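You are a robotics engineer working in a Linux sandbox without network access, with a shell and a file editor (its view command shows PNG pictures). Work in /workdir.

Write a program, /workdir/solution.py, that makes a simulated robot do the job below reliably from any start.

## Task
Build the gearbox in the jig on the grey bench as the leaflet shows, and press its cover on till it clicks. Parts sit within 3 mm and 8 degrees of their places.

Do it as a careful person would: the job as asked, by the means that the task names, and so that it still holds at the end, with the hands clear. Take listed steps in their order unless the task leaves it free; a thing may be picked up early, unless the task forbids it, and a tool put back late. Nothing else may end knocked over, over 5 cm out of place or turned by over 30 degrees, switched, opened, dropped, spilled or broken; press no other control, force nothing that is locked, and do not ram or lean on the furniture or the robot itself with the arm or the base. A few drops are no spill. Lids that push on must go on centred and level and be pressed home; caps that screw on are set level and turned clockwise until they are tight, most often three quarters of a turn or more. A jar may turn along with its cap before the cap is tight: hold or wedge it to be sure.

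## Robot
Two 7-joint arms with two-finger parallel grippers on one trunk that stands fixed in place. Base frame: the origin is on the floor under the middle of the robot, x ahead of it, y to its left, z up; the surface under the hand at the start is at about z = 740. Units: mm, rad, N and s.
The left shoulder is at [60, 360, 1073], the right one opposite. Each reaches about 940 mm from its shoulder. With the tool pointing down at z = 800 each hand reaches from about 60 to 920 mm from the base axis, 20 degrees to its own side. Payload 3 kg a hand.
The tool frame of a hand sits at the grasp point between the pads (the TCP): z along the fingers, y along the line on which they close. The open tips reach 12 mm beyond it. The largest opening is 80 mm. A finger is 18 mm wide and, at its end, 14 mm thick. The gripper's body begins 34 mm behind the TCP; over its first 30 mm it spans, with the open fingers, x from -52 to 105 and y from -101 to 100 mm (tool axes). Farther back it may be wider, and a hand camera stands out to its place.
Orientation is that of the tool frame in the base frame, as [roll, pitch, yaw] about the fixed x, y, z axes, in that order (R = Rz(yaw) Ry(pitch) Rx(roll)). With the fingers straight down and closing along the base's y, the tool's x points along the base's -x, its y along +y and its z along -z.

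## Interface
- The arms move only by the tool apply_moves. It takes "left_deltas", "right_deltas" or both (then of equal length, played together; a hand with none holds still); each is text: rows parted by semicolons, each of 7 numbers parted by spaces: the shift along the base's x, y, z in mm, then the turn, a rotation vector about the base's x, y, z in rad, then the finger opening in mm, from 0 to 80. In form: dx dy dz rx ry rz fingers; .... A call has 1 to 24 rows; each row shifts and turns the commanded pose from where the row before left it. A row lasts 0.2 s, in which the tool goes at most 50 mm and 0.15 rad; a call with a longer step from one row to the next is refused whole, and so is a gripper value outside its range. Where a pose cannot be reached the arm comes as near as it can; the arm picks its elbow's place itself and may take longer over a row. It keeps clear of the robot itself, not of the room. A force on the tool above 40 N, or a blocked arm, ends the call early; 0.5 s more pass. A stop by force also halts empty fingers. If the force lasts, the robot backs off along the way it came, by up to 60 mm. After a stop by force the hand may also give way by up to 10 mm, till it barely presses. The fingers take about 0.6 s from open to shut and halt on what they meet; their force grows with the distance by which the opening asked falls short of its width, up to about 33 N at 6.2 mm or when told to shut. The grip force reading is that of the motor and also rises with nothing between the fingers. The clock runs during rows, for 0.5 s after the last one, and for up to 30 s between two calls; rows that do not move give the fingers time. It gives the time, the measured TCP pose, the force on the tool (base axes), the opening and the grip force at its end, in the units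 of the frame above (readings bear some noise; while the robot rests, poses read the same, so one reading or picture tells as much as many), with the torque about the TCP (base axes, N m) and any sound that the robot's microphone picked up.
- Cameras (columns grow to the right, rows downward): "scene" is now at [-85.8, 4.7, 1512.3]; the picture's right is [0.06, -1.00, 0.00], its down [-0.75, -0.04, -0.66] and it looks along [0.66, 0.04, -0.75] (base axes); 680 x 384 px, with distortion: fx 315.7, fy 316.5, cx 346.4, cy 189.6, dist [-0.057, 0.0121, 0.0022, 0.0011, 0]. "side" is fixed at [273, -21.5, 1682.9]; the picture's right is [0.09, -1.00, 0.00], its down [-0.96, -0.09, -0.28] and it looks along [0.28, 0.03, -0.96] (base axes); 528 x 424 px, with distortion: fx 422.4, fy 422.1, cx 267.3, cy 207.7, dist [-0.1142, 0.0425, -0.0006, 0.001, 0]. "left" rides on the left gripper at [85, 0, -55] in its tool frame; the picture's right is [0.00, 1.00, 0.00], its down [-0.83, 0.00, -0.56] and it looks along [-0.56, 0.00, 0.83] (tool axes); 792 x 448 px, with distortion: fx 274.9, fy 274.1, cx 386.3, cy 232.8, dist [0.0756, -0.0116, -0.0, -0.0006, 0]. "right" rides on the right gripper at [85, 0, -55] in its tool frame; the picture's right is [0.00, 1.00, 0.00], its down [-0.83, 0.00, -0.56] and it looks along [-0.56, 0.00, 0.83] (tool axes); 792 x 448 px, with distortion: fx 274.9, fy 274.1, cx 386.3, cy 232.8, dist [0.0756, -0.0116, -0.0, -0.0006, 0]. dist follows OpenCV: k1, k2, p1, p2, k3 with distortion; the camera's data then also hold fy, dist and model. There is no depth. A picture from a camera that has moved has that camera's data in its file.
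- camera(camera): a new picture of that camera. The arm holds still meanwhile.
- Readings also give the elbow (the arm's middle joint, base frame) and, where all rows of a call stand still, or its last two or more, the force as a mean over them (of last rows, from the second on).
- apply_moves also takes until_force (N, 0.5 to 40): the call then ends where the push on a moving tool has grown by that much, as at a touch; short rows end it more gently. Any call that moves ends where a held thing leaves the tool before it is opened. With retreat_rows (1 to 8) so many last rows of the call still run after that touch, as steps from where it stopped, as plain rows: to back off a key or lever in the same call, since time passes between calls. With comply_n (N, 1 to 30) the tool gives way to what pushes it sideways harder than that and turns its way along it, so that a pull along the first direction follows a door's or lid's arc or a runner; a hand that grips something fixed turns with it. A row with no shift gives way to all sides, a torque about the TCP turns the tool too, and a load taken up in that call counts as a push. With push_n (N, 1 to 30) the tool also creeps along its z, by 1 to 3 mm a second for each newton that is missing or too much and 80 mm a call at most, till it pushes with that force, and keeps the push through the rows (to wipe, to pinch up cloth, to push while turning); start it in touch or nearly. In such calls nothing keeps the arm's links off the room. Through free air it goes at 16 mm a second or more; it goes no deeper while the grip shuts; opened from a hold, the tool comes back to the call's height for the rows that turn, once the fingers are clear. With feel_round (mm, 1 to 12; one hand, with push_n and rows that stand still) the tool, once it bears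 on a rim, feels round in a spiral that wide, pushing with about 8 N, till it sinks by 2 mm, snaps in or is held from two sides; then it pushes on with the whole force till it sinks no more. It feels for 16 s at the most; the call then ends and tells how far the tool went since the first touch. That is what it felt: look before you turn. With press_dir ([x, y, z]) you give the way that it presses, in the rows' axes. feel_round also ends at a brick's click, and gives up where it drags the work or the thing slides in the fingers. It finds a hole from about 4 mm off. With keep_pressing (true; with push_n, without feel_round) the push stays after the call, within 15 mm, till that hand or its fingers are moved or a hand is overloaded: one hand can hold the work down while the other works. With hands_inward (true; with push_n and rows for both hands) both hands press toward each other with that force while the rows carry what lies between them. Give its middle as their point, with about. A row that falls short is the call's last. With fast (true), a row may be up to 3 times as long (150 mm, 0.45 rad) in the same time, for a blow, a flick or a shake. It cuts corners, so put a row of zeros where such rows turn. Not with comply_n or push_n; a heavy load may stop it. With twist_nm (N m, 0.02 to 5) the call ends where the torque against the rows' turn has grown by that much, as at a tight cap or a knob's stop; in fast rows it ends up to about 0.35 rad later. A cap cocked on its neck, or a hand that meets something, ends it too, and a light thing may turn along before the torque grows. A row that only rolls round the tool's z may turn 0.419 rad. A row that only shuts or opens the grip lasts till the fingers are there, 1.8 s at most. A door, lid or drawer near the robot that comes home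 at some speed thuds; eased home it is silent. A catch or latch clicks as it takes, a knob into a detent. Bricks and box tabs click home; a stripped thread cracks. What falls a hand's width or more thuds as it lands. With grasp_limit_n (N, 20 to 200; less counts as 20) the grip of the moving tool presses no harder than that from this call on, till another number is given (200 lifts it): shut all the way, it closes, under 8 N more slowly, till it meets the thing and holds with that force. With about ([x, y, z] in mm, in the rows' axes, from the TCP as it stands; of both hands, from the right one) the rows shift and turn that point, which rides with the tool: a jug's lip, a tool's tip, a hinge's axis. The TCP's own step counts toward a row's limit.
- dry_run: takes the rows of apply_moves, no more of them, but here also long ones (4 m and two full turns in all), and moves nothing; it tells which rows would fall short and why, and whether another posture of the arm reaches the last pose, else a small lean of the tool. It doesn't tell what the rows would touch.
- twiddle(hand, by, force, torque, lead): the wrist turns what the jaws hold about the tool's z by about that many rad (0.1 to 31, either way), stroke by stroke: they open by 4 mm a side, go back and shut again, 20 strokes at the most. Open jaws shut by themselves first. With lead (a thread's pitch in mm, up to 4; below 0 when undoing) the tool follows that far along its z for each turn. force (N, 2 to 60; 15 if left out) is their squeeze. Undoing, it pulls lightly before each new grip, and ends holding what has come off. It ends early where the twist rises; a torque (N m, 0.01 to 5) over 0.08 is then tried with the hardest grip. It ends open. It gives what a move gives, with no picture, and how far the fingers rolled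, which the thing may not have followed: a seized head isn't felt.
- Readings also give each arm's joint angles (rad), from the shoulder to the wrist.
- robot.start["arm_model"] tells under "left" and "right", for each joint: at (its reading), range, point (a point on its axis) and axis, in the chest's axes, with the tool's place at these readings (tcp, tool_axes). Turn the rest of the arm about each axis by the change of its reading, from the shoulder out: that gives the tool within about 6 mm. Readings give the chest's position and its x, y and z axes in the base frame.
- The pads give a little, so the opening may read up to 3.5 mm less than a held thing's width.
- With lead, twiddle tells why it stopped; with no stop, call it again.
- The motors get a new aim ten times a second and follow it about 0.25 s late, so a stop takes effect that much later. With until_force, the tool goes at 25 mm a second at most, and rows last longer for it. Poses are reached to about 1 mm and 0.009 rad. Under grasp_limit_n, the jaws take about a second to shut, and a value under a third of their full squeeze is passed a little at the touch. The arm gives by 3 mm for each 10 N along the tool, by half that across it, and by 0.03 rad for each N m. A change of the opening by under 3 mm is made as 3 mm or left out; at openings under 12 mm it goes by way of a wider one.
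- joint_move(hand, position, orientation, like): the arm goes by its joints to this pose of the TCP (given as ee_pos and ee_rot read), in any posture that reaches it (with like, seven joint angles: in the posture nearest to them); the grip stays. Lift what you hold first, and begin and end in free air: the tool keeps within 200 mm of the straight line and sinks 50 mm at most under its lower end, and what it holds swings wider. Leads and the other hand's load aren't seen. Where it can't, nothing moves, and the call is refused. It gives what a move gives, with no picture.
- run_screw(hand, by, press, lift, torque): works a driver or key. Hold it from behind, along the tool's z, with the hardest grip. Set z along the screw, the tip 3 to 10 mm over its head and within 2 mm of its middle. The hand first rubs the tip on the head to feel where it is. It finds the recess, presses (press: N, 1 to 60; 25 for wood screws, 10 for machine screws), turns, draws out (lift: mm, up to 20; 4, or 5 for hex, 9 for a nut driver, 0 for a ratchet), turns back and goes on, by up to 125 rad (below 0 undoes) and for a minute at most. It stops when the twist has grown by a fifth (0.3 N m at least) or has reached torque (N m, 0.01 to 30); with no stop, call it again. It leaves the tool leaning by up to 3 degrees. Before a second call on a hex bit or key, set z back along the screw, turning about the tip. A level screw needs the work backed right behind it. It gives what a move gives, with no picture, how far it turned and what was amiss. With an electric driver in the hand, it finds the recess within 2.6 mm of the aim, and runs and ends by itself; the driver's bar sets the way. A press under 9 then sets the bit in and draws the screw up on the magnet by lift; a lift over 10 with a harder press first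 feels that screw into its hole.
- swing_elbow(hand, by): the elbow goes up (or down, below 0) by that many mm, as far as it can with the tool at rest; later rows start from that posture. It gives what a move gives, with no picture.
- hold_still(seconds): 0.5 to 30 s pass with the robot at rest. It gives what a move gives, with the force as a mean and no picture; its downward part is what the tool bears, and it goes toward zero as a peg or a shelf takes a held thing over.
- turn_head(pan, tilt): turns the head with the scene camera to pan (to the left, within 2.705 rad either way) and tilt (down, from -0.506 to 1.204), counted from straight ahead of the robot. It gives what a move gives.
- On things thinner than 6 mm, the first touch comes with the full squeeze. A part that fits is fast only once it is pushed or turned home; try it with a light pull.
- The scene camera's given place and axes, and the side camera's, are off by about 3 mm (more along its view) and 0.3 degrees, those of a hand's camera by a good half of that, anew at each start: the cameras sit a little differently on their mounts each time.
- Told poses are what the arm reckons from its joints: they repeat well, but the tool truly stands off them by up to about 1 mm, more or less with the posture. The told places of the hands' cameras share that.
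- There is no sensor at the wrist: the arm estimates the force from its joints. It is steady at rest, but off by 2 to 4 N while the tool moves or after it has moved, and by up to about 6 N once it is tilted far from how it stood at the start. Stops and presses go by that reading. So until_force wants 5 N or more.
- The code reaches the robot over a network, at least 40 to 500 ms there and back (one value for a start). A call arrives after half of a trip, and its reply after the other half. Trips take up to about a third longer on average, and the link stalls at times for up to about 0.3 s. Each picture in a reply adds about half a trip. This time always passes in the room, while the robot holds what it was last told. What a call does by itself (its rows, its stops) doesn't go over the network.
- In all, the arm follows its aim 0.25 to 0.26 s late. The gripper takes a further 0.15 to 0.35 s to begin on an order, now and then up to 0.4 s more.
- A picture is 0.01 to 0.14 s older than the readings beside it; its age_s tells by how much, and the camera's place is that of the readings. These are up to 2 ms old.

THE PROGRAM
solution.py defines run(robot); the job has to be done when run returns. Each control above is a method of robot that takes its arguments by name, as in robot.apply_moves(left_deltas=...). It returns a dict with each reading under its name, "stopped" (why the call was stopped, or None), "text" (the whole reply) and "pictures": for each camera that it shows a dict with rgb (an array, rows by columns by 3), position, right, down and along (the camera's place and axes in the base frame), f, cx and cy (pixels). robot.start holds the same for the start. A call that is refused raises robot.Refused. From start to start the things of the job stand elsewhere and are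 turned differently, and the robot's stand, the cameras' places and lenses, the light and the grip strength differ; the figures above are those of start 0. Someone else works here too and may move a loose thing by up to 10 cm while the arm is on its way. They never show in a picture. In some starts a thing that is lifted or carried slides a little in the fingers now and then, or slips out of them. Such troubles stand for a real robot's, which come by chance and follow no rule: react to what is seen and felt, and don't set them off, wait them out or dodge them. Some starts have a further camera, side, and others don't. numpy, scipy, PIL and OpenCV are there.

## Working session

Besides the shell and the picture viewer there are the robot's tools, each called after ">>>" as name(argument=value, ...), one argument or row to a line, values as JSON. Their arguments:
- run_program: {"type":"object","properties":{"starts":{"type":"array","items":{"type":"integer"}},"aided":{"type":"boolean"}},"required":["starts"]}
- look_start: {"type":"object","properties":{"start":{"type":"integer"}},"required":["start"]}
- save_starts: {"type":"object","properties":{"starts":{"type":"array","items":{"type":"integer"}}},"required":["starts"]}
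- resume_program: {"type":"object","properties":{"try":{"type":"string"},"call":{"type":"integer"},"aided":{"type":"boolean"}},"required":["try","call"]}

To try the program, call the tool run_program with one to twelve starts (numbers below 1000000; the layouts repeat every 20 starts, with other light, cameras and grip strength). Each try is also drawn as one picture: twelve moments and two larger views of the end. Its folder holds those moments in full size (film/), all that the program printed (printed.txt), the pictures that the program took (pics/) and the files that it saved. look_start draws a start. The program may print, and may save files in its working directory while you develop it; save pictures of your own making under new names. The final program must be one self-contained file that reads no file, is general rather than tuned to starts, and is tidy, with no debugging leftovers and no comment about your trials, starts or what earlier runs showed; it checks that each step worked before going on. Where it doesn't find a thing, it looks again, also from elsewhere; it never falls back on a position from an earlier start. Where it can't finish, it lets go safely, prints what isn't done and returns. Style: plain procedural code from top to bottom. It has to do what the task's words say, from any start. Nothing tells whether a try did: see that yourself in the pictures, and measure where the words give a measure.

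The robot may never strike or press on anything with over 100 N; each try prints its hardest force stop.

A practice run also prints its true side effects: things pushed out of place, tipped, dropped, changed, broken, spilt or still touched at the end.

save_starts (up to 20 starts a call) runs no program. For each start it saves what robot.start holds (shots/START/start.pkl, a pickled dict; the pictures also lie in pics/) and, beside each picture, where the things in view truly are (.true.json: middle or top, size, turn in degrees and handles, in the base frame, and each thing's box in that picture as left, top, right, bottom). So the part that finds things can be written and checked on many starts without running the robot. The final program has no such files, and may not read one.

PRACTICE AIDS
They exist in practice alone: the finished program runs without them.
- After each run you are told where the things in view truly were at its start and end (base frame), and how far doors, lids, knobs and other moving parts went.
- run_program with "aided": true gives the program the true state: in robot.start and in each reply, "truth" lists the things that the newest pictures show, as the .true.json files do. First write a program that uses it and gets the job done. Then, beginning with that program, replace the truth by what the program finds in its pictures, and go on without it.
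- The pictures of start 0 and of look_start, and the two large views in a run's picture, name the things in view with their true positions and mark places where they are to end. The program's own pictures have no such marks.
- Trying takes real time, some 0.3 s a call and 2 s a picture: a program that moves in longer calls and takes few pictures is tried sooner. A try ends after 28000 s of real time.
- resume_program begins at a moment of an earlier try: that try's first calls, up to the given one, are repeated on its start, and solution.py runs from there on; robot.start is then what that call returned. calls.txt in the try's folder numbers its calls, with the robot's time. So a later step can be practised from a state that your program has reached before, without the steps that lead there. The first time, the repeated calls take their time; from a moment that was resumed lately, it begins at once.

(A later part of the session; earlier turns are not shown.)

```bash
cd /workdir; cat build.sh; wc dev/*.py; cat dev/core.py
```

```text
cd /workdir; cat dev/core.py dev/find.py dev/plan.py dev/motion.py dev/task.py dev/log.py $@ > solution.py; python -c "import solution"
    40    103   2236 dev/bundle.py
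    61    182   3813 dev/bundle2.py
   352   2317  17220 dev/core.py
    34    153   1616 dev/data.py
    53    316   2283 dev/dbg.py
    39    415   2758 dev/e1.py
    18    151    916 dev/e2.py
    17    142    933 dev/e3.py
    31    358   2324 dev/e4.py
    18    114    856 dev/e5.py
    29    178   1538 dev/e6.py
    20    146   1078 dev/e7.py
   210   1650  12280 dev/find.py
    13     38    809 dev/fix.py
    30     89   1586 dev/geo.py
    59    318   2311 dev/lib0.py
    80    652   5113 dev/log.py
    18     61    761 dev/mont.py
   217   1096   8656 dev/motion.py
   303   2362  16620 dev/plan.py
    92    305   6840 dev/shape.py
    12     43    526 dev/show.py
   372   1900  15701 dev/task.py
    25     77   1014 dev/tune.py
    33    139   1927 dev/viz.py
    36    299   2280 dev/x.py
    24    143   1321 dev/x0.py
  2236  13747 115316 total
from contextlib import suppress
from functools import lru_cache
from itertools import product, takewhile

import cv2
import numpy as np
from scipy import ndimage
from scipy.spatial import ConvexHull
from scipy.spatial.transform import Rotation


# ---------------------------------------------------------------- frames

def shift(x=0.0, y=0.0, z=0.0):
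    frame = np.eye(4)
    frame[:3, 3] = x, y, z
    return frame


def spin(vector):
    frame = np.eye(4)
    frame[:3, :3] = Rotation.from_rotvec(vector).as_matrix()
    return frame


@lru_cache(maxsize=2000)
def turn(axis, degrees):
    return spin(np.radians(degrees) * np.eye(3)["xyz".index(axis)])


def inverse(frame):
    return np.linalg.inv(frame)


def carry(frame, points):
    return np.asarray(points, float) @ frame[:3, :3].T + frame[:3, 3]


def nudged(frame, step):
    """The frame shifted by step[:3] (mm) and turned by step[3:] (rad) in its own axes."""
    return frame @ shift(*step[:3]) @ spin(step[3:])


def difference(frame, other):
    """The step that nudges frame to other."""
    between = inverse(frame) @ other
    return np.r_[between[:3, 3], Rotation.from_matrix(between[:3, :3]).as_rotvec()]


def unit(vectors):
    return vectors / np.maximum(np.linalg.norm(vectors, axis=-1, keepdims=True), 1e-9)


def heading(vector):
    return np.degrees(np.arctan2(vector[1], vector[0]))


# ---------------------------------------------------------------- shapes

def solid(colour, corners):
    """A convex piece of a model. Pieces without a colour only hide what is behind them."""
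    hull = ConvexHull(corners)
    return {"colour": colour, "corners": corners[np.sort(hull.vertices)], "planes": np.unique(hull.equations.round(6), axis=0)}


def block(colour, xs, ys, zs):
    return solid(colour, np.array([[x, y, z] for x in xs for y in ys for z in zs], float))


def rod(colour, axis, ends, radius, flat=99.0, sides=20):
    angles = (np.arange(sides) + 0.5) * 2 * np.pi / sides
    corners = np.array([[end, radius * np.cos(a), np.clip(radius * np.sin(a), -flat, flat)]
                        for end in ends for a in angles])
    return solid(colour, corners if axis == "x" else corners[:, [1, 0, 2]])


def gear(colour, *wheels):
    return [rod(colour, "y", ends, radius) for ends, radius in wheels] + [rod("steel", "y", (-10, 10), 0.75, sides=8)]


def placed(model, frame):
    """The model's pieces, moved by frame."""
    back = inverse(frame)
    return [{"colour": piece["colour"], "corners": carry(frame, piece["corners"]), "planes": piece["planes"] @ back}
            for piece in model]


def corners_of(model):
    return np.vstack([piece["corners"] for piece in model])


def lowest(model, frame):
    return carry(frame, corners_of(model))[:, 2].min()


def distances(points, pieces):
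    """How far each point lies outside the nearest of the pieces; below 0 it is inside."""
    return np.min([(points @ piece["planes"][:, :3].T + piece["planes"][:, 3]).max(axis=-1) for piece in pieces], axis=0)


def both_sides(colour, xs, ys, zs):
    return [block(colour, xs, side * np.array(ys), zs) for side in (1, -1)]


MODELS = {
    "motor": [rod("blue", "x", (-14.9, -10.7), 10, 7.5, 32), rod("steel", "x", (-10.7, 9.7), 10, 7.5, 32),
              rod("steel", "x", (12, 16), 2.6, sides=12)],
    "crown gear": gear("yellow", ((4.0, 6.2), 6.9), ((-5.3, 4.0), 3.2)),
    "spur gear": gear("blue", ((-4.7, -2.4), 4.9), ((-7.5, -4.7), 2.4)),
    "cam gear": gear("green", ((-7.6, -5.1), 5.85), ((-5.1, -1.5), 3.1), ((-1.5, 4.6), 4.0)),
    "plunger": [rod("white", "x", (-15, 0), 3.95), block("white", (0, 3.9), (-3.6, 3.6), (-3.7, 3.5)),
                block("white", (3.9, 12), (-3.45, 3.45), (-3.7, -1)), block("white", (12, 14.8), (-3.45, 3.45), (-3.7, 2.7))],
    "lever": [rod("black", "y", (-3.2, 3.2), 3.65), block("black", (-8.5, 18.6), (-1.75, 1.75), (-1.75, 1.75)),
              block("black", (14.3, 18.6), (-1.75, 1.75), (0, 7.9)),
              block("black", (-1.8, 1.8), (-1.75, 1.75), (-9.4, 0))],
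    "cover": [block("orange", (-54.9, 17.2), (-12, 12), (0, 8.5)),
              solid("orange", np.array([[x, side * y, z] for x in (10, 54.9) for side in (1, -1)
                                        for y, z in ((9.4, 0), (9.4, 4.6), (7, 8.3), (3.5, 9.4))]))],
}

# The housing's frame lies in the middle of its rim: x toward the narrow end, z up. The seats and the kit count from it.
SEATS = {"motor": shift(-37.6, 0, -3.2), "crown gear": shift(-17.5, 0, -2.2), "spur gear": shift(-9, 0, -2.2),
         "cam gear": shift(-0.5, 0, -2.2), "plunger": shift(36, 0, -6) @ turn("z", 180),
         "lever": shift(12.6, 5.2, -3), "cover": shift()}
HOUSING = [block("orange", (-54.8, 17.3), (-11.8, 11.8), (-12, 0)), block("orange", (0, 54.8), (-9.2, 9.2), (-12, 0))]
WALLS = (both_sides("orange", (-54.8, 17.4), (10.8, 12), (-12, 0)) + both_sides("orange", (-26, 17), (8.5, 9.5), (-12, 0))
         + both_sides("orange", (17.4, 54.8), (8.1, 9.4), (-12, 0))
         + [block("orange", (-54.8, 17.3), (-12, 12), (-12, -11)), block("orange", (0, 54.8), (-9.4, 9.4), (-12, -11)),
            block("orange", (-54.8, -53.6), (-12, 12), (-12, 0)), block("orange", (53.6, 54.8), (-9.4, 9.4), (-12, 0))])
JIG = ([block("tan", (-77, 77), (-30, 30), (-20, -12))]
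       + both_sides("tan", (-63, 18), (12.5, 21), (-12, -4)) + both_sides("tan", (18, 63), (10, 21), (-12, -4))
       + [block("tan", end * np.array((55.5, 63)), (-21, 21), (-12, -4)) for end in (1, -1)]
       + [block("", end * np.array((52, 56)), (-5.5, 5.5), (-12, 0.2)) for end in (1, -1)])
RACK_SLOTS = np.array([(x, -40, 0) for x in (-217, -175, -133)])
GEAR_RACK = [block("black", (-245, -105), (-60, -20), (-20, -17))] + [
    block("black", (x - 4, x + 4), (y - 0.6, y + 0.6), (-17, 1.8)) for x in RACK_SLOTS[:, 0] for y in (-49, -31)]
HOLDERS = [block("tan", *sides) for sides in (
    ((110, 220), (-60, -20), (-20, -17)), ((128, 152), (-43, -37), (-17, -6.7)), ((178, 189), (-45, -35), (-17, 0)),
    ((195, 201), (-44, -36), (-17, 0)), ((115, 215), (53, 67), (-20, -17)), ((121, 129), (43, 77), (-20, -10)),
    ((201, 209), (43, 77), (-20, -10)))]
KIT = JIG + GEAR_RACK + HOLDERS

# A leaflet's frame lies in the middle of its foot, with x pointing behind it.
LEAFLET = [solid("paper", np.array([[x, y, z] for y in (-210, 210) for x, z in ((0, 5), (131, 264), (193, 5))], float))]
BENCH = 740.0
RIM = BENCH + 20


# ---------------------------------------------------------------- cameras

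DOWN = turn("y", 180)
TIP = 12.0
MOUNT = shift(85, 0, -55) @ turn("y", -34.2) @ turn("z", 90)

# Straight edges of a finger's black pad as its hand's camera sees them; y counts from the pad's face.
PAD_EDGES = [((8.9, 8.0, 9.33), (8.9, 2.0, 9.33)), ((-7.22, 0.06, 10.85), (-8.78, 0.33, 9.31)),
             ((-8.76, -0.09, 1.85), (-8.85, 0.04, -4.15)), ((-8.76, 1.25, -5.53), (-8.23, 6.75, -5.95)),
             ((-5.87, 7.92, -6.05), (4.62, 7.89, -6.11)), ((8.87, 9.34, -2.83), (8.75, 9.36, 7.26))]


def project(view, points):
    local = carry(view["from_world"], points)
    depth = np.maximum(local[..., 2], 1.0)
    x, y = local[..., 0] / depth, local[..., 1] / depth
    k1, k2, p1, p2, k3 = view["dist"]
    r2 = np.minimum(x * x + y * y, 4.0)
    k = 1 + r2 * (k1 + r2 * (k2 + r2 * k3))
    return np.stack([view["f"] * (x * k + 2 * p1 * x * y + p2 * (r2 + 2 * x * x)) + view["cx"],
                     view["fy"] * (y * k + p1 * (r2 + 2 * y * y) + 2 * p2 * x * y) + view["cy"]], -1)


def in_picture(view, pixels, margin=3):
    rows, columns = view["rgb"].shape[:2]
    return np.all((pixels >= margin) & (pixels < [columns - margin, rows - margin]), axis=-1)


def sample(image, pixels):
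    pixels = pixels.astype(np.float32)
    return cv2.remap(image, pixels[..., 0], pixels[..., 1], cv2.INTER_CUBIC)


def fingers(gap):
    return (both_sides("", (-9.3, 9.3), (gap / 2 - 0.2, gap / 2 + 14), (-6.3, 11.4))
            + both_sides("", (-11, 11), (gap / 2 + 4, gap / 2 + 28), (-34, -6.3)))


def make_view(picture, camera, blockers=()):
    view = {key: picture[key] for key in ("rgb", "f", "fy", "cx", "cy", "dist")}
    view.update(camera=camera, from_world=inverse(camera), blockers=list(blockers), maps={})
    return view


COLOUR_WEIGHTS = {"blue": (-1, 0, 1), "green": (-0.5, 1, -0.5), "yellow": (0.5, 0.5, -1), "orange": (1, -1, 0),
                  "black": (-1 / 3, -1 / 3, -1 / 3), "white": (0, 0, 1), "steel": (1 / 3, 1 / 3, 1 / 3),
                  "paper": (1 / 3, 1 / 3, 1 / 3), "tan": (0.5, 0.5, -1), "not blue": (1, 0, -1)}


def colour_map(view, colour):
    """A picture that is brighter on things of this colour than around them."""
    if colour not in view["maps"]:
        rgb = view["rgb"].astype(np.float32)
        if colour in ("not orange", "not tan"):
            red, other = rgb[..., 0], rgb[..., 1 if colour == "not orange" else 2]
            view["maps"][colour] = 450 * (other - red) / (red + other + 200)
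        else:
            view["maps"][colour] = rgb @ np.array(COLOUR_WEIGHTS[colour], np.float32)
    return view["maps"][colour]


def contrast(inner, outer):
    """The colour map that best tells a thing from what lies behind it."""
    if outer == "orange" or (inner, outer) in (("steel", "blue"), ("white", "tan")):
        return "not " + outer
    return inner


def find_edges(image, pixels, normals, reach, rises_too=False):
    """Where the image drops most along each normal: the offsets in pixels, and the drops."""
    steps = np.arange(-reach - 1.5, reach + 1.6, 0.5)
    line = pixels[:, None] + steps[None, :, None] * normals[:, None]
    across = normals[:, None, ::-1] * [-1, 1]
    profile = sum(sample(image, line + k * across) for k in (-1, 0, 1)) / 3
    drop = (profile[:, :-4] + profile[:, 1:-3] - profile[:, 3:-1] - profile[:, 4:]) / 2
    drop = np.abs(drop) if rises_too else drop
    steps = steps[2:-2]
    best = np.argmax((drop * np.exp(-0.5 * (steps / (1.2 * reach)) ** 2))[:, 1:-1], axis=1) + 1
    before, peak, after = (drop[np.arange(len(pixels)), best + k] for k in (-1, 0, 1))
    fine = np.clip(0.5 * (before - after) / np.minimum(before - 2 * peak + after, -1e-6), -1, 1)
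    return steps[best] + 0.5 * fine, peak


def first_hits(pieces, origin, rays):
    """The index of the piece that each ray meets first, or -1, and the normal of the face that it meets."""
    nearest, which, normals = np.full(len(rays), np.inf), np.full(len(rays), -1), np.zeros((len(rays), 3))
    for index, piece in enumerate(pieces):
        planes = piece["planes"]
        slope = rays @ planes[:, :3].T
        reach = -(planes[:, :3] @ origin + planes[:, 3]) / np.where(np.abs(slope) < 1e-12, 1e-12, slope)
        entries = np.where(slope < 0, reach, -np.inf)
        enter = entries.max(axis=1)
        hit = (enter < np.where(slope >= 0, reach, np.inf).min(axis=1)) & (enter > 0) & (enter < nearest)
        nearest[hit], which[hit], normals[hit] = enter[hit], index, planes[entries[hit].argmax(axis=1), :3]
    return which, normals


def outline(model, frame, view, around, spacing):
    """Points along the model's visible outline: places, normals in the picture, colours inside and outside."""
    pieces = placed(model, frame) + view["blockers"] + list(around)
    eye = view["camera"][:3, 3]
    starts, ends, owners = [], [], []
    for index, piece in enumerate(pieces[:len(model)]):
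        if piece["colour"]:
            ring = cv2.convexHull(project(view, piece["corners"]).astype(np.float32), returnPoints=False).ravel()
            starts.append(piece["corners"][ring])
            ends.append(piece["corners"][np.roll(ring, -1)])
            owners += [index] * len(ring)
    starts, ends, owners = np.vstack(starts), np.vstack(ends), np.array(owners)
    lengths = np.linalg.norm(ends - starts, axis=1)
    marks = np.arange(spacing / 2, lengths.sum(), spacing)
    edge = np.searchsorted(np.cumsum(lengths), marks)
    along = unit(ends - starts)[edge]
    points = ends[edge] - along * (np.cumsum(lengths)[edge] - marks)[:, None]
    owners = owners[edge]
    middles = np.array([piece["corners"].mean(axis=0) for piece in pieces[:len(model)]])
    outward = unit(np.cross(along, points - eye))
    outward *= np.sign(np.sum(outward * (points - middles[owners]), axis=1))[:, None]
    inside, beside, beyond = first_hits(
        pieces, eye, np.vstack([points + step * outward - eye for step in (-0.05, 0.1, 0.6)]))[0].reshape(3, -1)
    colours = np.array([piece["colour"] for piece in pieces] + [""])
    pixels = project(view, points)
    keep = ((inside == owners) & (colours[beside] != colours[owners]) & (colours[beside] == colours[beyond])
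            & in_picture(view, pixels))
    normals = unit(project(view, points + 0.01 * along) - pixels)[:, ::-1] * [-1, 1]
    normals *= np.sign(np.sum(normals * (project(view, points + 0.01 * outward) - pixels), axis=1))[:, None]
    return points[keep], normals[keep], colours[owners][keep], colours[beside][keep]


def edge_misfits(model, frame, view, around, reach, spacing):
    """For each outline point: how far off its edge is seen (px), how sure that is, and how a nudge moves it."""
    points, normals, inner, outer = outline(model, frame, view, around, spacing)
    pixels = project(view, points)
    misfits, weights = np.zeros(len(points)), np.zeros(len(points))
    for colour, other in set(zip(inner, outer)):
        chosen = (inner == colour) & (outer == other)
        kind = contrast(colour, other)
        misfits[chosen], drops = find_edges(colour_map(view, kind), pixels[chosen], normals[chosen], reach, kind == "steel")
        weights[chosen] = np.clip((drops - 5) / 12, 0, 1)
    local = carry(inverse(frame), points)
    slopes = np.stack([np.sum(normals * (project(view, carry(nudged(frame, step), local)) - pixels), axis=1) / 1e-3
                       for step in 1e-3 * np.eye(6)], axis=1)
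    return misfits, weights, slopes


# A picture has to show so many mm of a thing's outline to count in full.
TELLING_OUTLINE = 35


def fit(model, guess, views, leeway, reaches=(6, 4, 2.5, 2, 2), around=(), spacing=0.6, start=None):
    """Lays the model's outline on the edges in the views.

    leeway: how far the frame may differ from the guess along (mm) and about (degrees) its own axes.
    Returns the frame and the share of the outline that lies on edges.
    """
    stiffness = np.diag(1 / (np.array(leeway, float) * np.r_[1, 1, 1, np.radians([1, 1, 1])]) ** 2)
    frame, share = guess if start is None else start, 0.0
    for reach in reaches:
        misfits, weights, slopes = map(np.concatenate, zip(*[
            edge_misfits(model, frame, view, around, reach, spacing) for view in views]))
        if len(misfits) < 8:
            return frame, 0.0
        drift, step = difference(guess, frame), np.zeros(6)
        for width in (reach, reach / 2, reach / 4):
            trust = weights / (1 + ((misfits - slopes @ step) / width) ** 2)
            step = np.linalg.solve(slopes.T * trust @ slopes + stiffness, slopes.T * trust @ misfits - stiffness @ drift)
        frame = nudged(frame, step)
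        on_edges = weights * (np.abs(misfits - slopes @ step) < 1.25)
        share = on_edges.sum() / max(len(on_edges), len(views) * TELLING_OUTLINE / spacing)
    return frame, share


def pad_misfits(picture, mount, gap, reach):
    """How far the pads' edges are seen off their expected places, how sure that is, and how a nudge moves them."""
    view = make_view(picture, mount)
    starts, ends = (np.array(PAD_EDGES)[:, k] + [0, gap / 2, 0] for k in (0, 1))
    points = np.vstack(np.linspace(starts, ends, 7))
    along = np.tile(ends - starts, (7, 1))
    points, along = np.vstack([points, points * [1, -1, 1]]), np.vstack([-along, along * [1, -1, 1]])
    pixels = project(view, points)
    normals = unit(project(view, points + 0.001 * along) - pixels)[:, ::-1] * [1, -1]
    misfits, drops = find_edges(colour_map(view, "black"), pixels, normals, reach)
    slopes = np.stack([np.sum(normals * (project(make_view(picture, nudged(mount, step)), points) - pixels), axis=1)
                       for step in 1e-3 * np.eye(6)], axis=1) / 1e-3
    return misfits, np.clip((drops - 5) / 15, 0, 1), slopes


def fit_mount(shots):
    """The camera's true place on the hand, from pictures of the fingers at known openings, and how well it fits."""
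    stiffness = np.diag(0.1 / np.r_[2, 2, 5, np.radians([0.3, 0.3, 0.3])] ** 2)
    results = []
    for depth in (0, -5, 5):
        mount = MOUNT @ shift(z=depth)
        for reach in (10, 7, 4, 2, 2):
            misfits, weights, slopes = map(np.concatenate, zip(*[
                pad_misfits(picture, mount, gap, reach) for picture, gap in shots]))
            drift, step = difference(MOUNT, mount), np.zeros(6)
            for width in (reach, reach / 2, reach / 5):
                trust = weights / (1 + ((misfits - slopes @ step) / width) ** 2)
                step = np.linalg.solve(slopes.T * trust @ slopes + stiffness,
                                       slopes.T * trust @ misfits - stiffness @ drift)
            mount = nudged(mount, step)
        results.append((mount, np.mean(weights * (np.abs(misfits) < 0.6))))
    return max(results, key=lambda result: result[1])
```

```bash
cd /workdir; cat dev/task.py
```

```text
# ---------------------------------------------------------------- knowing where things are

SURVEYS = ((560, 0), (630, 45), (440, -30))


def middle_of(name, frame):
    corners = corners_of(MODELS[name])
    return carry(frame, (corners.min(axis=0) + corners.max(axis=0)) / 2)


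def yaw_of(frame):
    """The turn of a tool pose about the upright, as upright() counts it."""
    return heading(frame[:3, 1]) - 90


def housing_yaw(hand):
    """The turn at which the hand works along the housing."""
    along = heading(state["housing"][:3, 0])
    return min(along, along + 180, key=lambda yaw: abs(wrist_angle(hand, upright(*state["housing"][:3, 3], yaw))))


def candidates(name, views):
    """The poses at which a survey may show the part, best first, leaving out what is known to be something else."""
    others = state["leaflets"] + [piece for piece in known_things(name) if piece["colour"] not in ("tan", "black")]
    others += [block("", *np.add.outer(place, (-15, 15))) for place in state["mistaken"]]
    found = find_part(name, views, WORK_MIDDLE, WORK_REACH, known_things(name))
    return [frame for frame, share in found
            if share > 0.3 and distances(middle_of(name, frame), others) > 2 and frame[0, 3] > state["edge"]]


def get_ready():
    """Calibrates the hands' cameras and finds the leaflets, the jig and the parts."""
    for hand, side in (("left", 1), ("right", -1)):
        go(hand, upright(400, side * 420, 1000))
    for hand, side in (("left", 1), ("right", -1)):
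        for y in (420, 340, 480):
            if go(hand, upright(400, side * y, 850)) and calibrate(hand) > 0.4:
                break
        park(hand)
    head_view = look_from_head(-0.15, 0.8)
    state["edge"] = find_bench_edge(head_view)
    for x, offset in SURVEYS:
        views = survey(x, offset)
        state["leaflets"] = [piece for frame in find_leaflets(head_view, views) for piece in placed(LEAFLET, frame @ shift(-3))]
        housing, share = find_kit(views)
        if share > 0.2:
            break
    else:
        return False
    state.update(jig=housing, housing=housing)
    for name in reversed(MODELS):
        for frame in candidates(name, views)[:1]:
            state["parts"][name] = frame
    state["clutter"] = find_clutter(views, obstacles())
    return True


def in_housing(name):
    return name in state["parts"] and distances(
        middle_of(name, state["parts"][name]), placed(HOUSING, state["housing"])) < 12


def fit_housing(hand, views):
    """Notes where this hand sees the open housing. The parts in it keep their places in it."""
    before = state["housing"]
    around = placed(JIG, before) + [piece for name, frame in state["parts"].items() for piece in placed(MODELS[name], frame)]
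    frame, share = fit(HOUSING, before, views, (3, 3, 3, 0.05, 0.05, 1), around=around, spacing=1)
    if share < 0.4 or np.any(np.abs(difference(state["jig"], frame)[:3]) > (6, 6, 3)):
        return False
    for name in list(filter(in_housing, MODELS)):
        state["parts"][name] = frame @ inverse(before) @ state["parts"][name]
    state.update(housing=frame, measured_by=hand)
    return True


def measure_housing(name, hand):
    """Measures the housing, which has some play in the jig, with the hand that is to put the part into it."""
    if state["measured_by"] != hand:
        views = look_round(hand, (state["housing"] @ SEATS[name])[:3, 3], housing_yaw(hand))
        if len(views) > 1:
            fit_housing(hand, views)


def look_at(name, hand, yaw):
    """Looks closely where the part is thought to be. Notes its pose, or forgets it if the part isn't there."""
    model = MODELS[name]
    for _ in range(3):
        views = look_round(hand, middle_of(name, state["parts"][name]), yaw)
        if len(views) < 2:
            yaw = 0 if yaw else 45
            continue
        if in_housing(name) and not in_housing("cover"):
            fit_housing(hand, views)
        guess, known = state["parts"][name], known_things(name)
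        spot = middle_of(name, guess)
        tilt = 0.3 if lies_flat(name, spot, known) else 4
        frame = fit(model, guess, views, (3, 3, 3, 2 * tilt, 2 * tilt, 8), (6, 4, 2.5), known)[0]
        frame, share = fit(model, frame, views, (2, 2, 2, tilt, tilt, 4), (3, 2, 2), known, 0.4)
        frame, share = completed(name, frame, share, views, known)
        found = [(frame, share + 0.05)]
        if share < 0.8:
            reach = np.ptp(corners_of(model), axis=0).max() / 2 + 40
            found += find_part(name, views, spot[:2], (reach, reach), known)
        frame, share = max(found, key=lambda result: result[1] - np.linalg.norm(middle_of(name, result[0]) - spot) / 400)
        note(name, hand, views, found, guess)
        if share < (0.42 if name == "motor" else 0.52):
            break
        state["parts"][name] = frame
        state["clutter"] = [piece for piece in state["clutter"] if distances(middle_of(name, frame), [piece]) > 0]
        if np.linalg.norm(middle_of(name, frame) - spot) < 15:
            return True
    del state["parts"][name]
    return False


def nearer_hand(frame):
    return "left" if frame[1, 3] > 0 else "right"


def search(name):
    """Looks for the part all over the bench."""
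    for x, offset in SURVEYS:
        for frame in candidates(name, survey(x, offset))[:3]:
            state["parts"][name] = frame
            if look_at(name, nearer_hand(frame), 0):
                return True
    return False


def seated(name, leniency=1.0):
    """Whether the part was last seen, or put, well within the tolerance of its seat."""
    error = difference(state["housing"] @ SEATS[name], state["parts"][name]) / leniency
    turned = np.degrees(np.linalg.norm(error[3:]))
    return np.linalg.norm(error[:3]) < 2 and turned < (8 if name == "lever" else 5.5)


def cover_lies_square():
    """Whether both ends of the cover were last seen where it rests on the housing before it is pressed."""
    ends = np.array([(-55, 0, 0), (55, 0, 0)])
    seen = carry(inverse(state["housing"]) @ state["parts"]["cover"], ends)
    return np.all(np.abs(seen - ends - (0, 0, 1.2)) < (2, 2.2, 1.6))


# ---------------------------------------------------------------- handling the parts

def reachable_plan(name, preferred):
    for _ in range(8):
        plan = choose(name, preferred, not (name == "cover" and in_housing(name)))
        if plan is None:
            break
        use(plan["hand"])
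        short = [plan[key] for key in ("take", "put") if not in_reach(plan["hand"], plan[key])]
        if not short:
            return plan
        state["doubts"] += [(plan["hand"], frame, np.inf) for frame in short]
    return None


def in_hand(name, hand, held):
    """How far the part is seen from where it should be before the hand (mm), and how well it is seen."""
    frame = tool(hand) @ held
    view, known = look(hand), known_things(name)
    seen, share = fit(MODELS[name], frame, [view], (1.5, 0.3, 1.5, 0.3, 0.3, 0.3), around=known, spacing=0.4)
    note_hand(name, hand, view, frame, seen, share)
    if len(outline(MODELS[name], frame, view, known, 1)[0]) < TELLING_OUTLINE:
        return 0.0, 1.0
    sight = unit(middle_of(name, frame) - view["camera"][:3, 3])
    return np.linalg.norm(np.cross(middle_of(name, seen) - middle_of(name, frame), sight)), share


def sits_true(name, plan, held):
    """Whether the part sits in the fingers well enough for where it is to go."""
    return in_hand(name, plan["hand"], held)[0] < plan["slack"] or not plan["seats"]


def take(name, plan):
    """Grips and lifts the part. Returns its frame in the tool's axes, or None if the hand is empty."""
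    hand, (width, wide) = plan["hand"], plan["gaps"]
    beside = plan["take"] @ shift(plan["aside"])
    hover = beside @ shift(z=-16)
    grip(hand, wide)
    if not travel(hand, hover):
        return None
    off, share = in_hand(name, hand, inverse(tool(hand)) @ state["parts"][name])
    if share < 0.2 or off > 2:
        return None
    if not (go(hand, beside, until_force=10) and settle(hand, np.eye(4), plan["take"], (0.45, 0.25, 0.3))):
        go(hand, hover, pace=8)
        return None
    grip(hand, max(0.0, width - (4 if name in ("motor", "cover") else 3)))
    miss = difference(plan["take"], tool(hand))
    held = shift(-miss[0], 0, -miss[2]) @ inverse(plan["held"])
    if holding(hand, width) and sits_true(name, plan, held):
        go(hand, shift(z=18) @ tool(hand), pace=6)
        if holding(hand, width):
            return held
    let_go(hand, wide)
    return None


def let_go(hand, gap):
    grip(hand, gap)
    go(hand, shift(z=18) @ tool(hand), pace=8)


def feel_for_bay(hand, held):
    """Feels the motor into its bay, which is barely longer. The end wall stops it higher up than the cradle does."""
    seat, along = state["housing"] @ SEATS["motor"], -0.1
    for _ in range(8):
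        if not settle(hand, held, seat @ shift(along, 0, 11.5), (0.2, 0.4, 0.5)):
            break
        go(hand, shift(z=-7) @ state["aim"][hand], until_force=5, pace=1.5)
        height = difference(seat, tool(hand) @ held)[2]
        if height < 6.2:
            return True
        along += 0.4 if height > 8.6 else -0.4
        go(hand, shift(z=11.5 - height) @ tool(hand), pace=4)
    return False


def lower_to_seat(name, hand, held, goal):
    """Brings the part to where it is to be let go. Returns whether it got there unhindered."""
    if name == "motor":
        return feel_for_bay(hand, held)
    if name == "cover":
        seen, share = fit(MODELS[name], tool(hand) @ held, [look(hand)], (2, 0.3, 2, 0.3, 1, 0.3), around=known_things(name))
        held = inverse(tool(hand)) @ seen if share > 0.7 else held
    for _ in range(3):
        if (settle(hand, held, shift(z=5) @ goal, (0.8, 0.4, 1)) and go(hand, shift(z=-5) @ state["aim"][hand], until_force=8)
                and settle(hand, held, goal, (0.4, 0.2, 0.5))):
            return True
        go(hand, shift(z=12) @ goal @ inverse(held), pace=6)
    return False


def put(name, plan, held):
    """Carries the part to its place, lowers it and lets go.

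    A part that has slid in the fingers or won't go in is laid aside. Where the way is barred, it goes back to where it lay.
    """
    hand, (width, wide) = plan["hand"], plan["gaps"]
    goal = plan["put"] @ inverse(plan["held"])
    if travel(hand, shift(z=12) @ goal @ inverse(held), name):
        if not plan["seats"]:
            go(hand, goal @ inverse(held), until_force=8)
        elif not (sits_true(name, plan, held) and lower_to_seat(name, hand, held, goal)):
            state["measured_by"] = None
            aside = way_to_lay(name, hand, plan, free_spots(name), np.inf)[1]
            return put(name, dict(plan, put=plan["take"] if aside is None else aside, seats=False), held)
    elif holding(hand, width) and travel(hand, shift(z=12) @ plan["take"], name):
        go(hand, plan["take"], until_force=5)
    frame = tool(hand) @ held
    if plan["seats"] and np.linalg.norm(frame[:3, 3] - goal[:3, 3]) < 8:
        frame = state["housing"] @ SEATS[name]
    state["parts"][name] = shift(z=min(0.0, RIM - frame[2, 3])) @ frame
    let_go(hand, wide)


def nudge(name):
    """Moves a part that can't be gripped toward the open. Returns whether there was a way to try."""
    stroke = choose_nudge(name)
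    if stroke is None:
        return False
    hand, start, end = stroke
    state["doubts"].append((hand, start, 5))
    use(hand)
    grip(hand, 0)
    if travel(hand, shift(z=15) @ start) and go(hand, start, until_force=10, pace=3):
        go(hand, end, until_force=8, pace=3)
        state["parts"][name] = shift(*(tool(hand) - start)[:3, 3] / 2) @ state["parts"][name]
    go(hand, shift(z=20) @ tool(hand), pace=8)
    return True


def bring(name, done):
    """Moves the part toward its seat, by way of a free spot where need be, till a close look finds that done."""
    hand, misses = state["hand"], 0
    for attempt in range(24):
        if name not in state["parts"] and not search(name):
            return False
        plan = None if done(name) else reachable_plan(name, hand)
        if plan:
            hand = plan["hand"]
            if plan["seats"] and not in_housing(name):
                measure_housing(name, hand)
        elif not in_housing(name):
            hand = nearer_hand(state["parts"][name])
        if not look_at(name, hand, yaw_of(plan["take"]) if plan else housing_yaw(hand)):
            continue
        if done(name):
            state["measured_by"] = None
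            return True
        plan = reachable_plan(name, hand)
        note_plan(name, plan)
        if plan is None and done is seated and seated(name, 1.45):
            return True
        if (plan is None or misses * (plan["cost"] + 26) > 75) and nudge(name):
            misses = 0
            continue
        if plan is None:
            if in_housing(name):
                return False
            state["mistaken"].append(middle_of(name, state["parts"].pop(name)))
        elif plan["hand"] == hand and (state["measured_by"] == hand or not plan["seats"]):
            state["doubts"].append((hand, plan["take"], 1.5))
            plan["slack"] = (0.9 if "gear" in name else 1.2) + attempt / 8
            held = take(name, plan)
            misses = misses + 1 if held is None else 0
            if held is not None:
                put(name, plan, held)
        else:
            hand = plan["hand"]
    return False


def clicked():
    return "snap" in state["sounds"] or "click" in state["sounds"]


def press_cover():
    """Presses the middle of the cover with the shut fingers. Returns whether it was heard to snap home."""
    hand = state["hand"]
    above = upright(*carry(state["parts"]["cover"], (-3, 0, TIP + 16)), housing_yaw(hand))
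    grip(hand, 0)
    if not travel(hand, above):
        return False
    state["sounds"] = ""
    go(hand, shift(z=-12) @ above, until_force=5)
    note_press(hand, 5)
    for force in (15, 25, 30):
        if not clicked():
            play(hand, [[0] * 7] * 6, push_n=force)
            note_press(hand, force)
    go(hand, shift(z=20) @ above)
    return clicked()


def build():
    """Does the job. Returns what is left undone, if anything."""
    if not get_ready():
        return "the jig was not found"
    inner = [name for name in MODELS if name != "cover"]
    for names in [inner + inner] + [inner] * 4:
        for name in names:
            if not bring(name, seated):
                return "the %s is not in its place" % name
        if not bring("cover", in_housing):
            return "the cover is not on the housing"
        if cover_lies_square() and press_cover():
            return None
        if not bring("cover", lambda name: not in_housing(name)):
            break
    return "the cover has not clicked"


def run(robot):
    state.clear()
    state.update(robot=robot, readings=robot.start, gap={"left": 80.0, "right": 80.0}, mount={}, parts={}, leaflets=[],
                 edge=100, clutter=[], mistaken=[], doubts=[], measured_by=None, hand="left", sounds="", random=np.random.default_rng(0))
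    state["aim"] = {hand: tool(hand) for hand in SHOULDERS}
    try:
        undone = build()
    except robot.Refused as refusal:
        undone = "the robot refused a move (%s)" % refusal
    for hand in SHOULDERS:
        if state["readings"][hand + "_finger_force"] > 5 and opening(hand) > 0.5:
            go(hand, shift(z=BENCH - tool(hand)[2, 3]) @ tool(hand), until_force=5)
            let_go(hand, min(80.0, opening(hand) + 8))
        park(hand)
    print("Not finished: " + undone + "." if undone else "The gearbox is built and its cover has clicked.")
```

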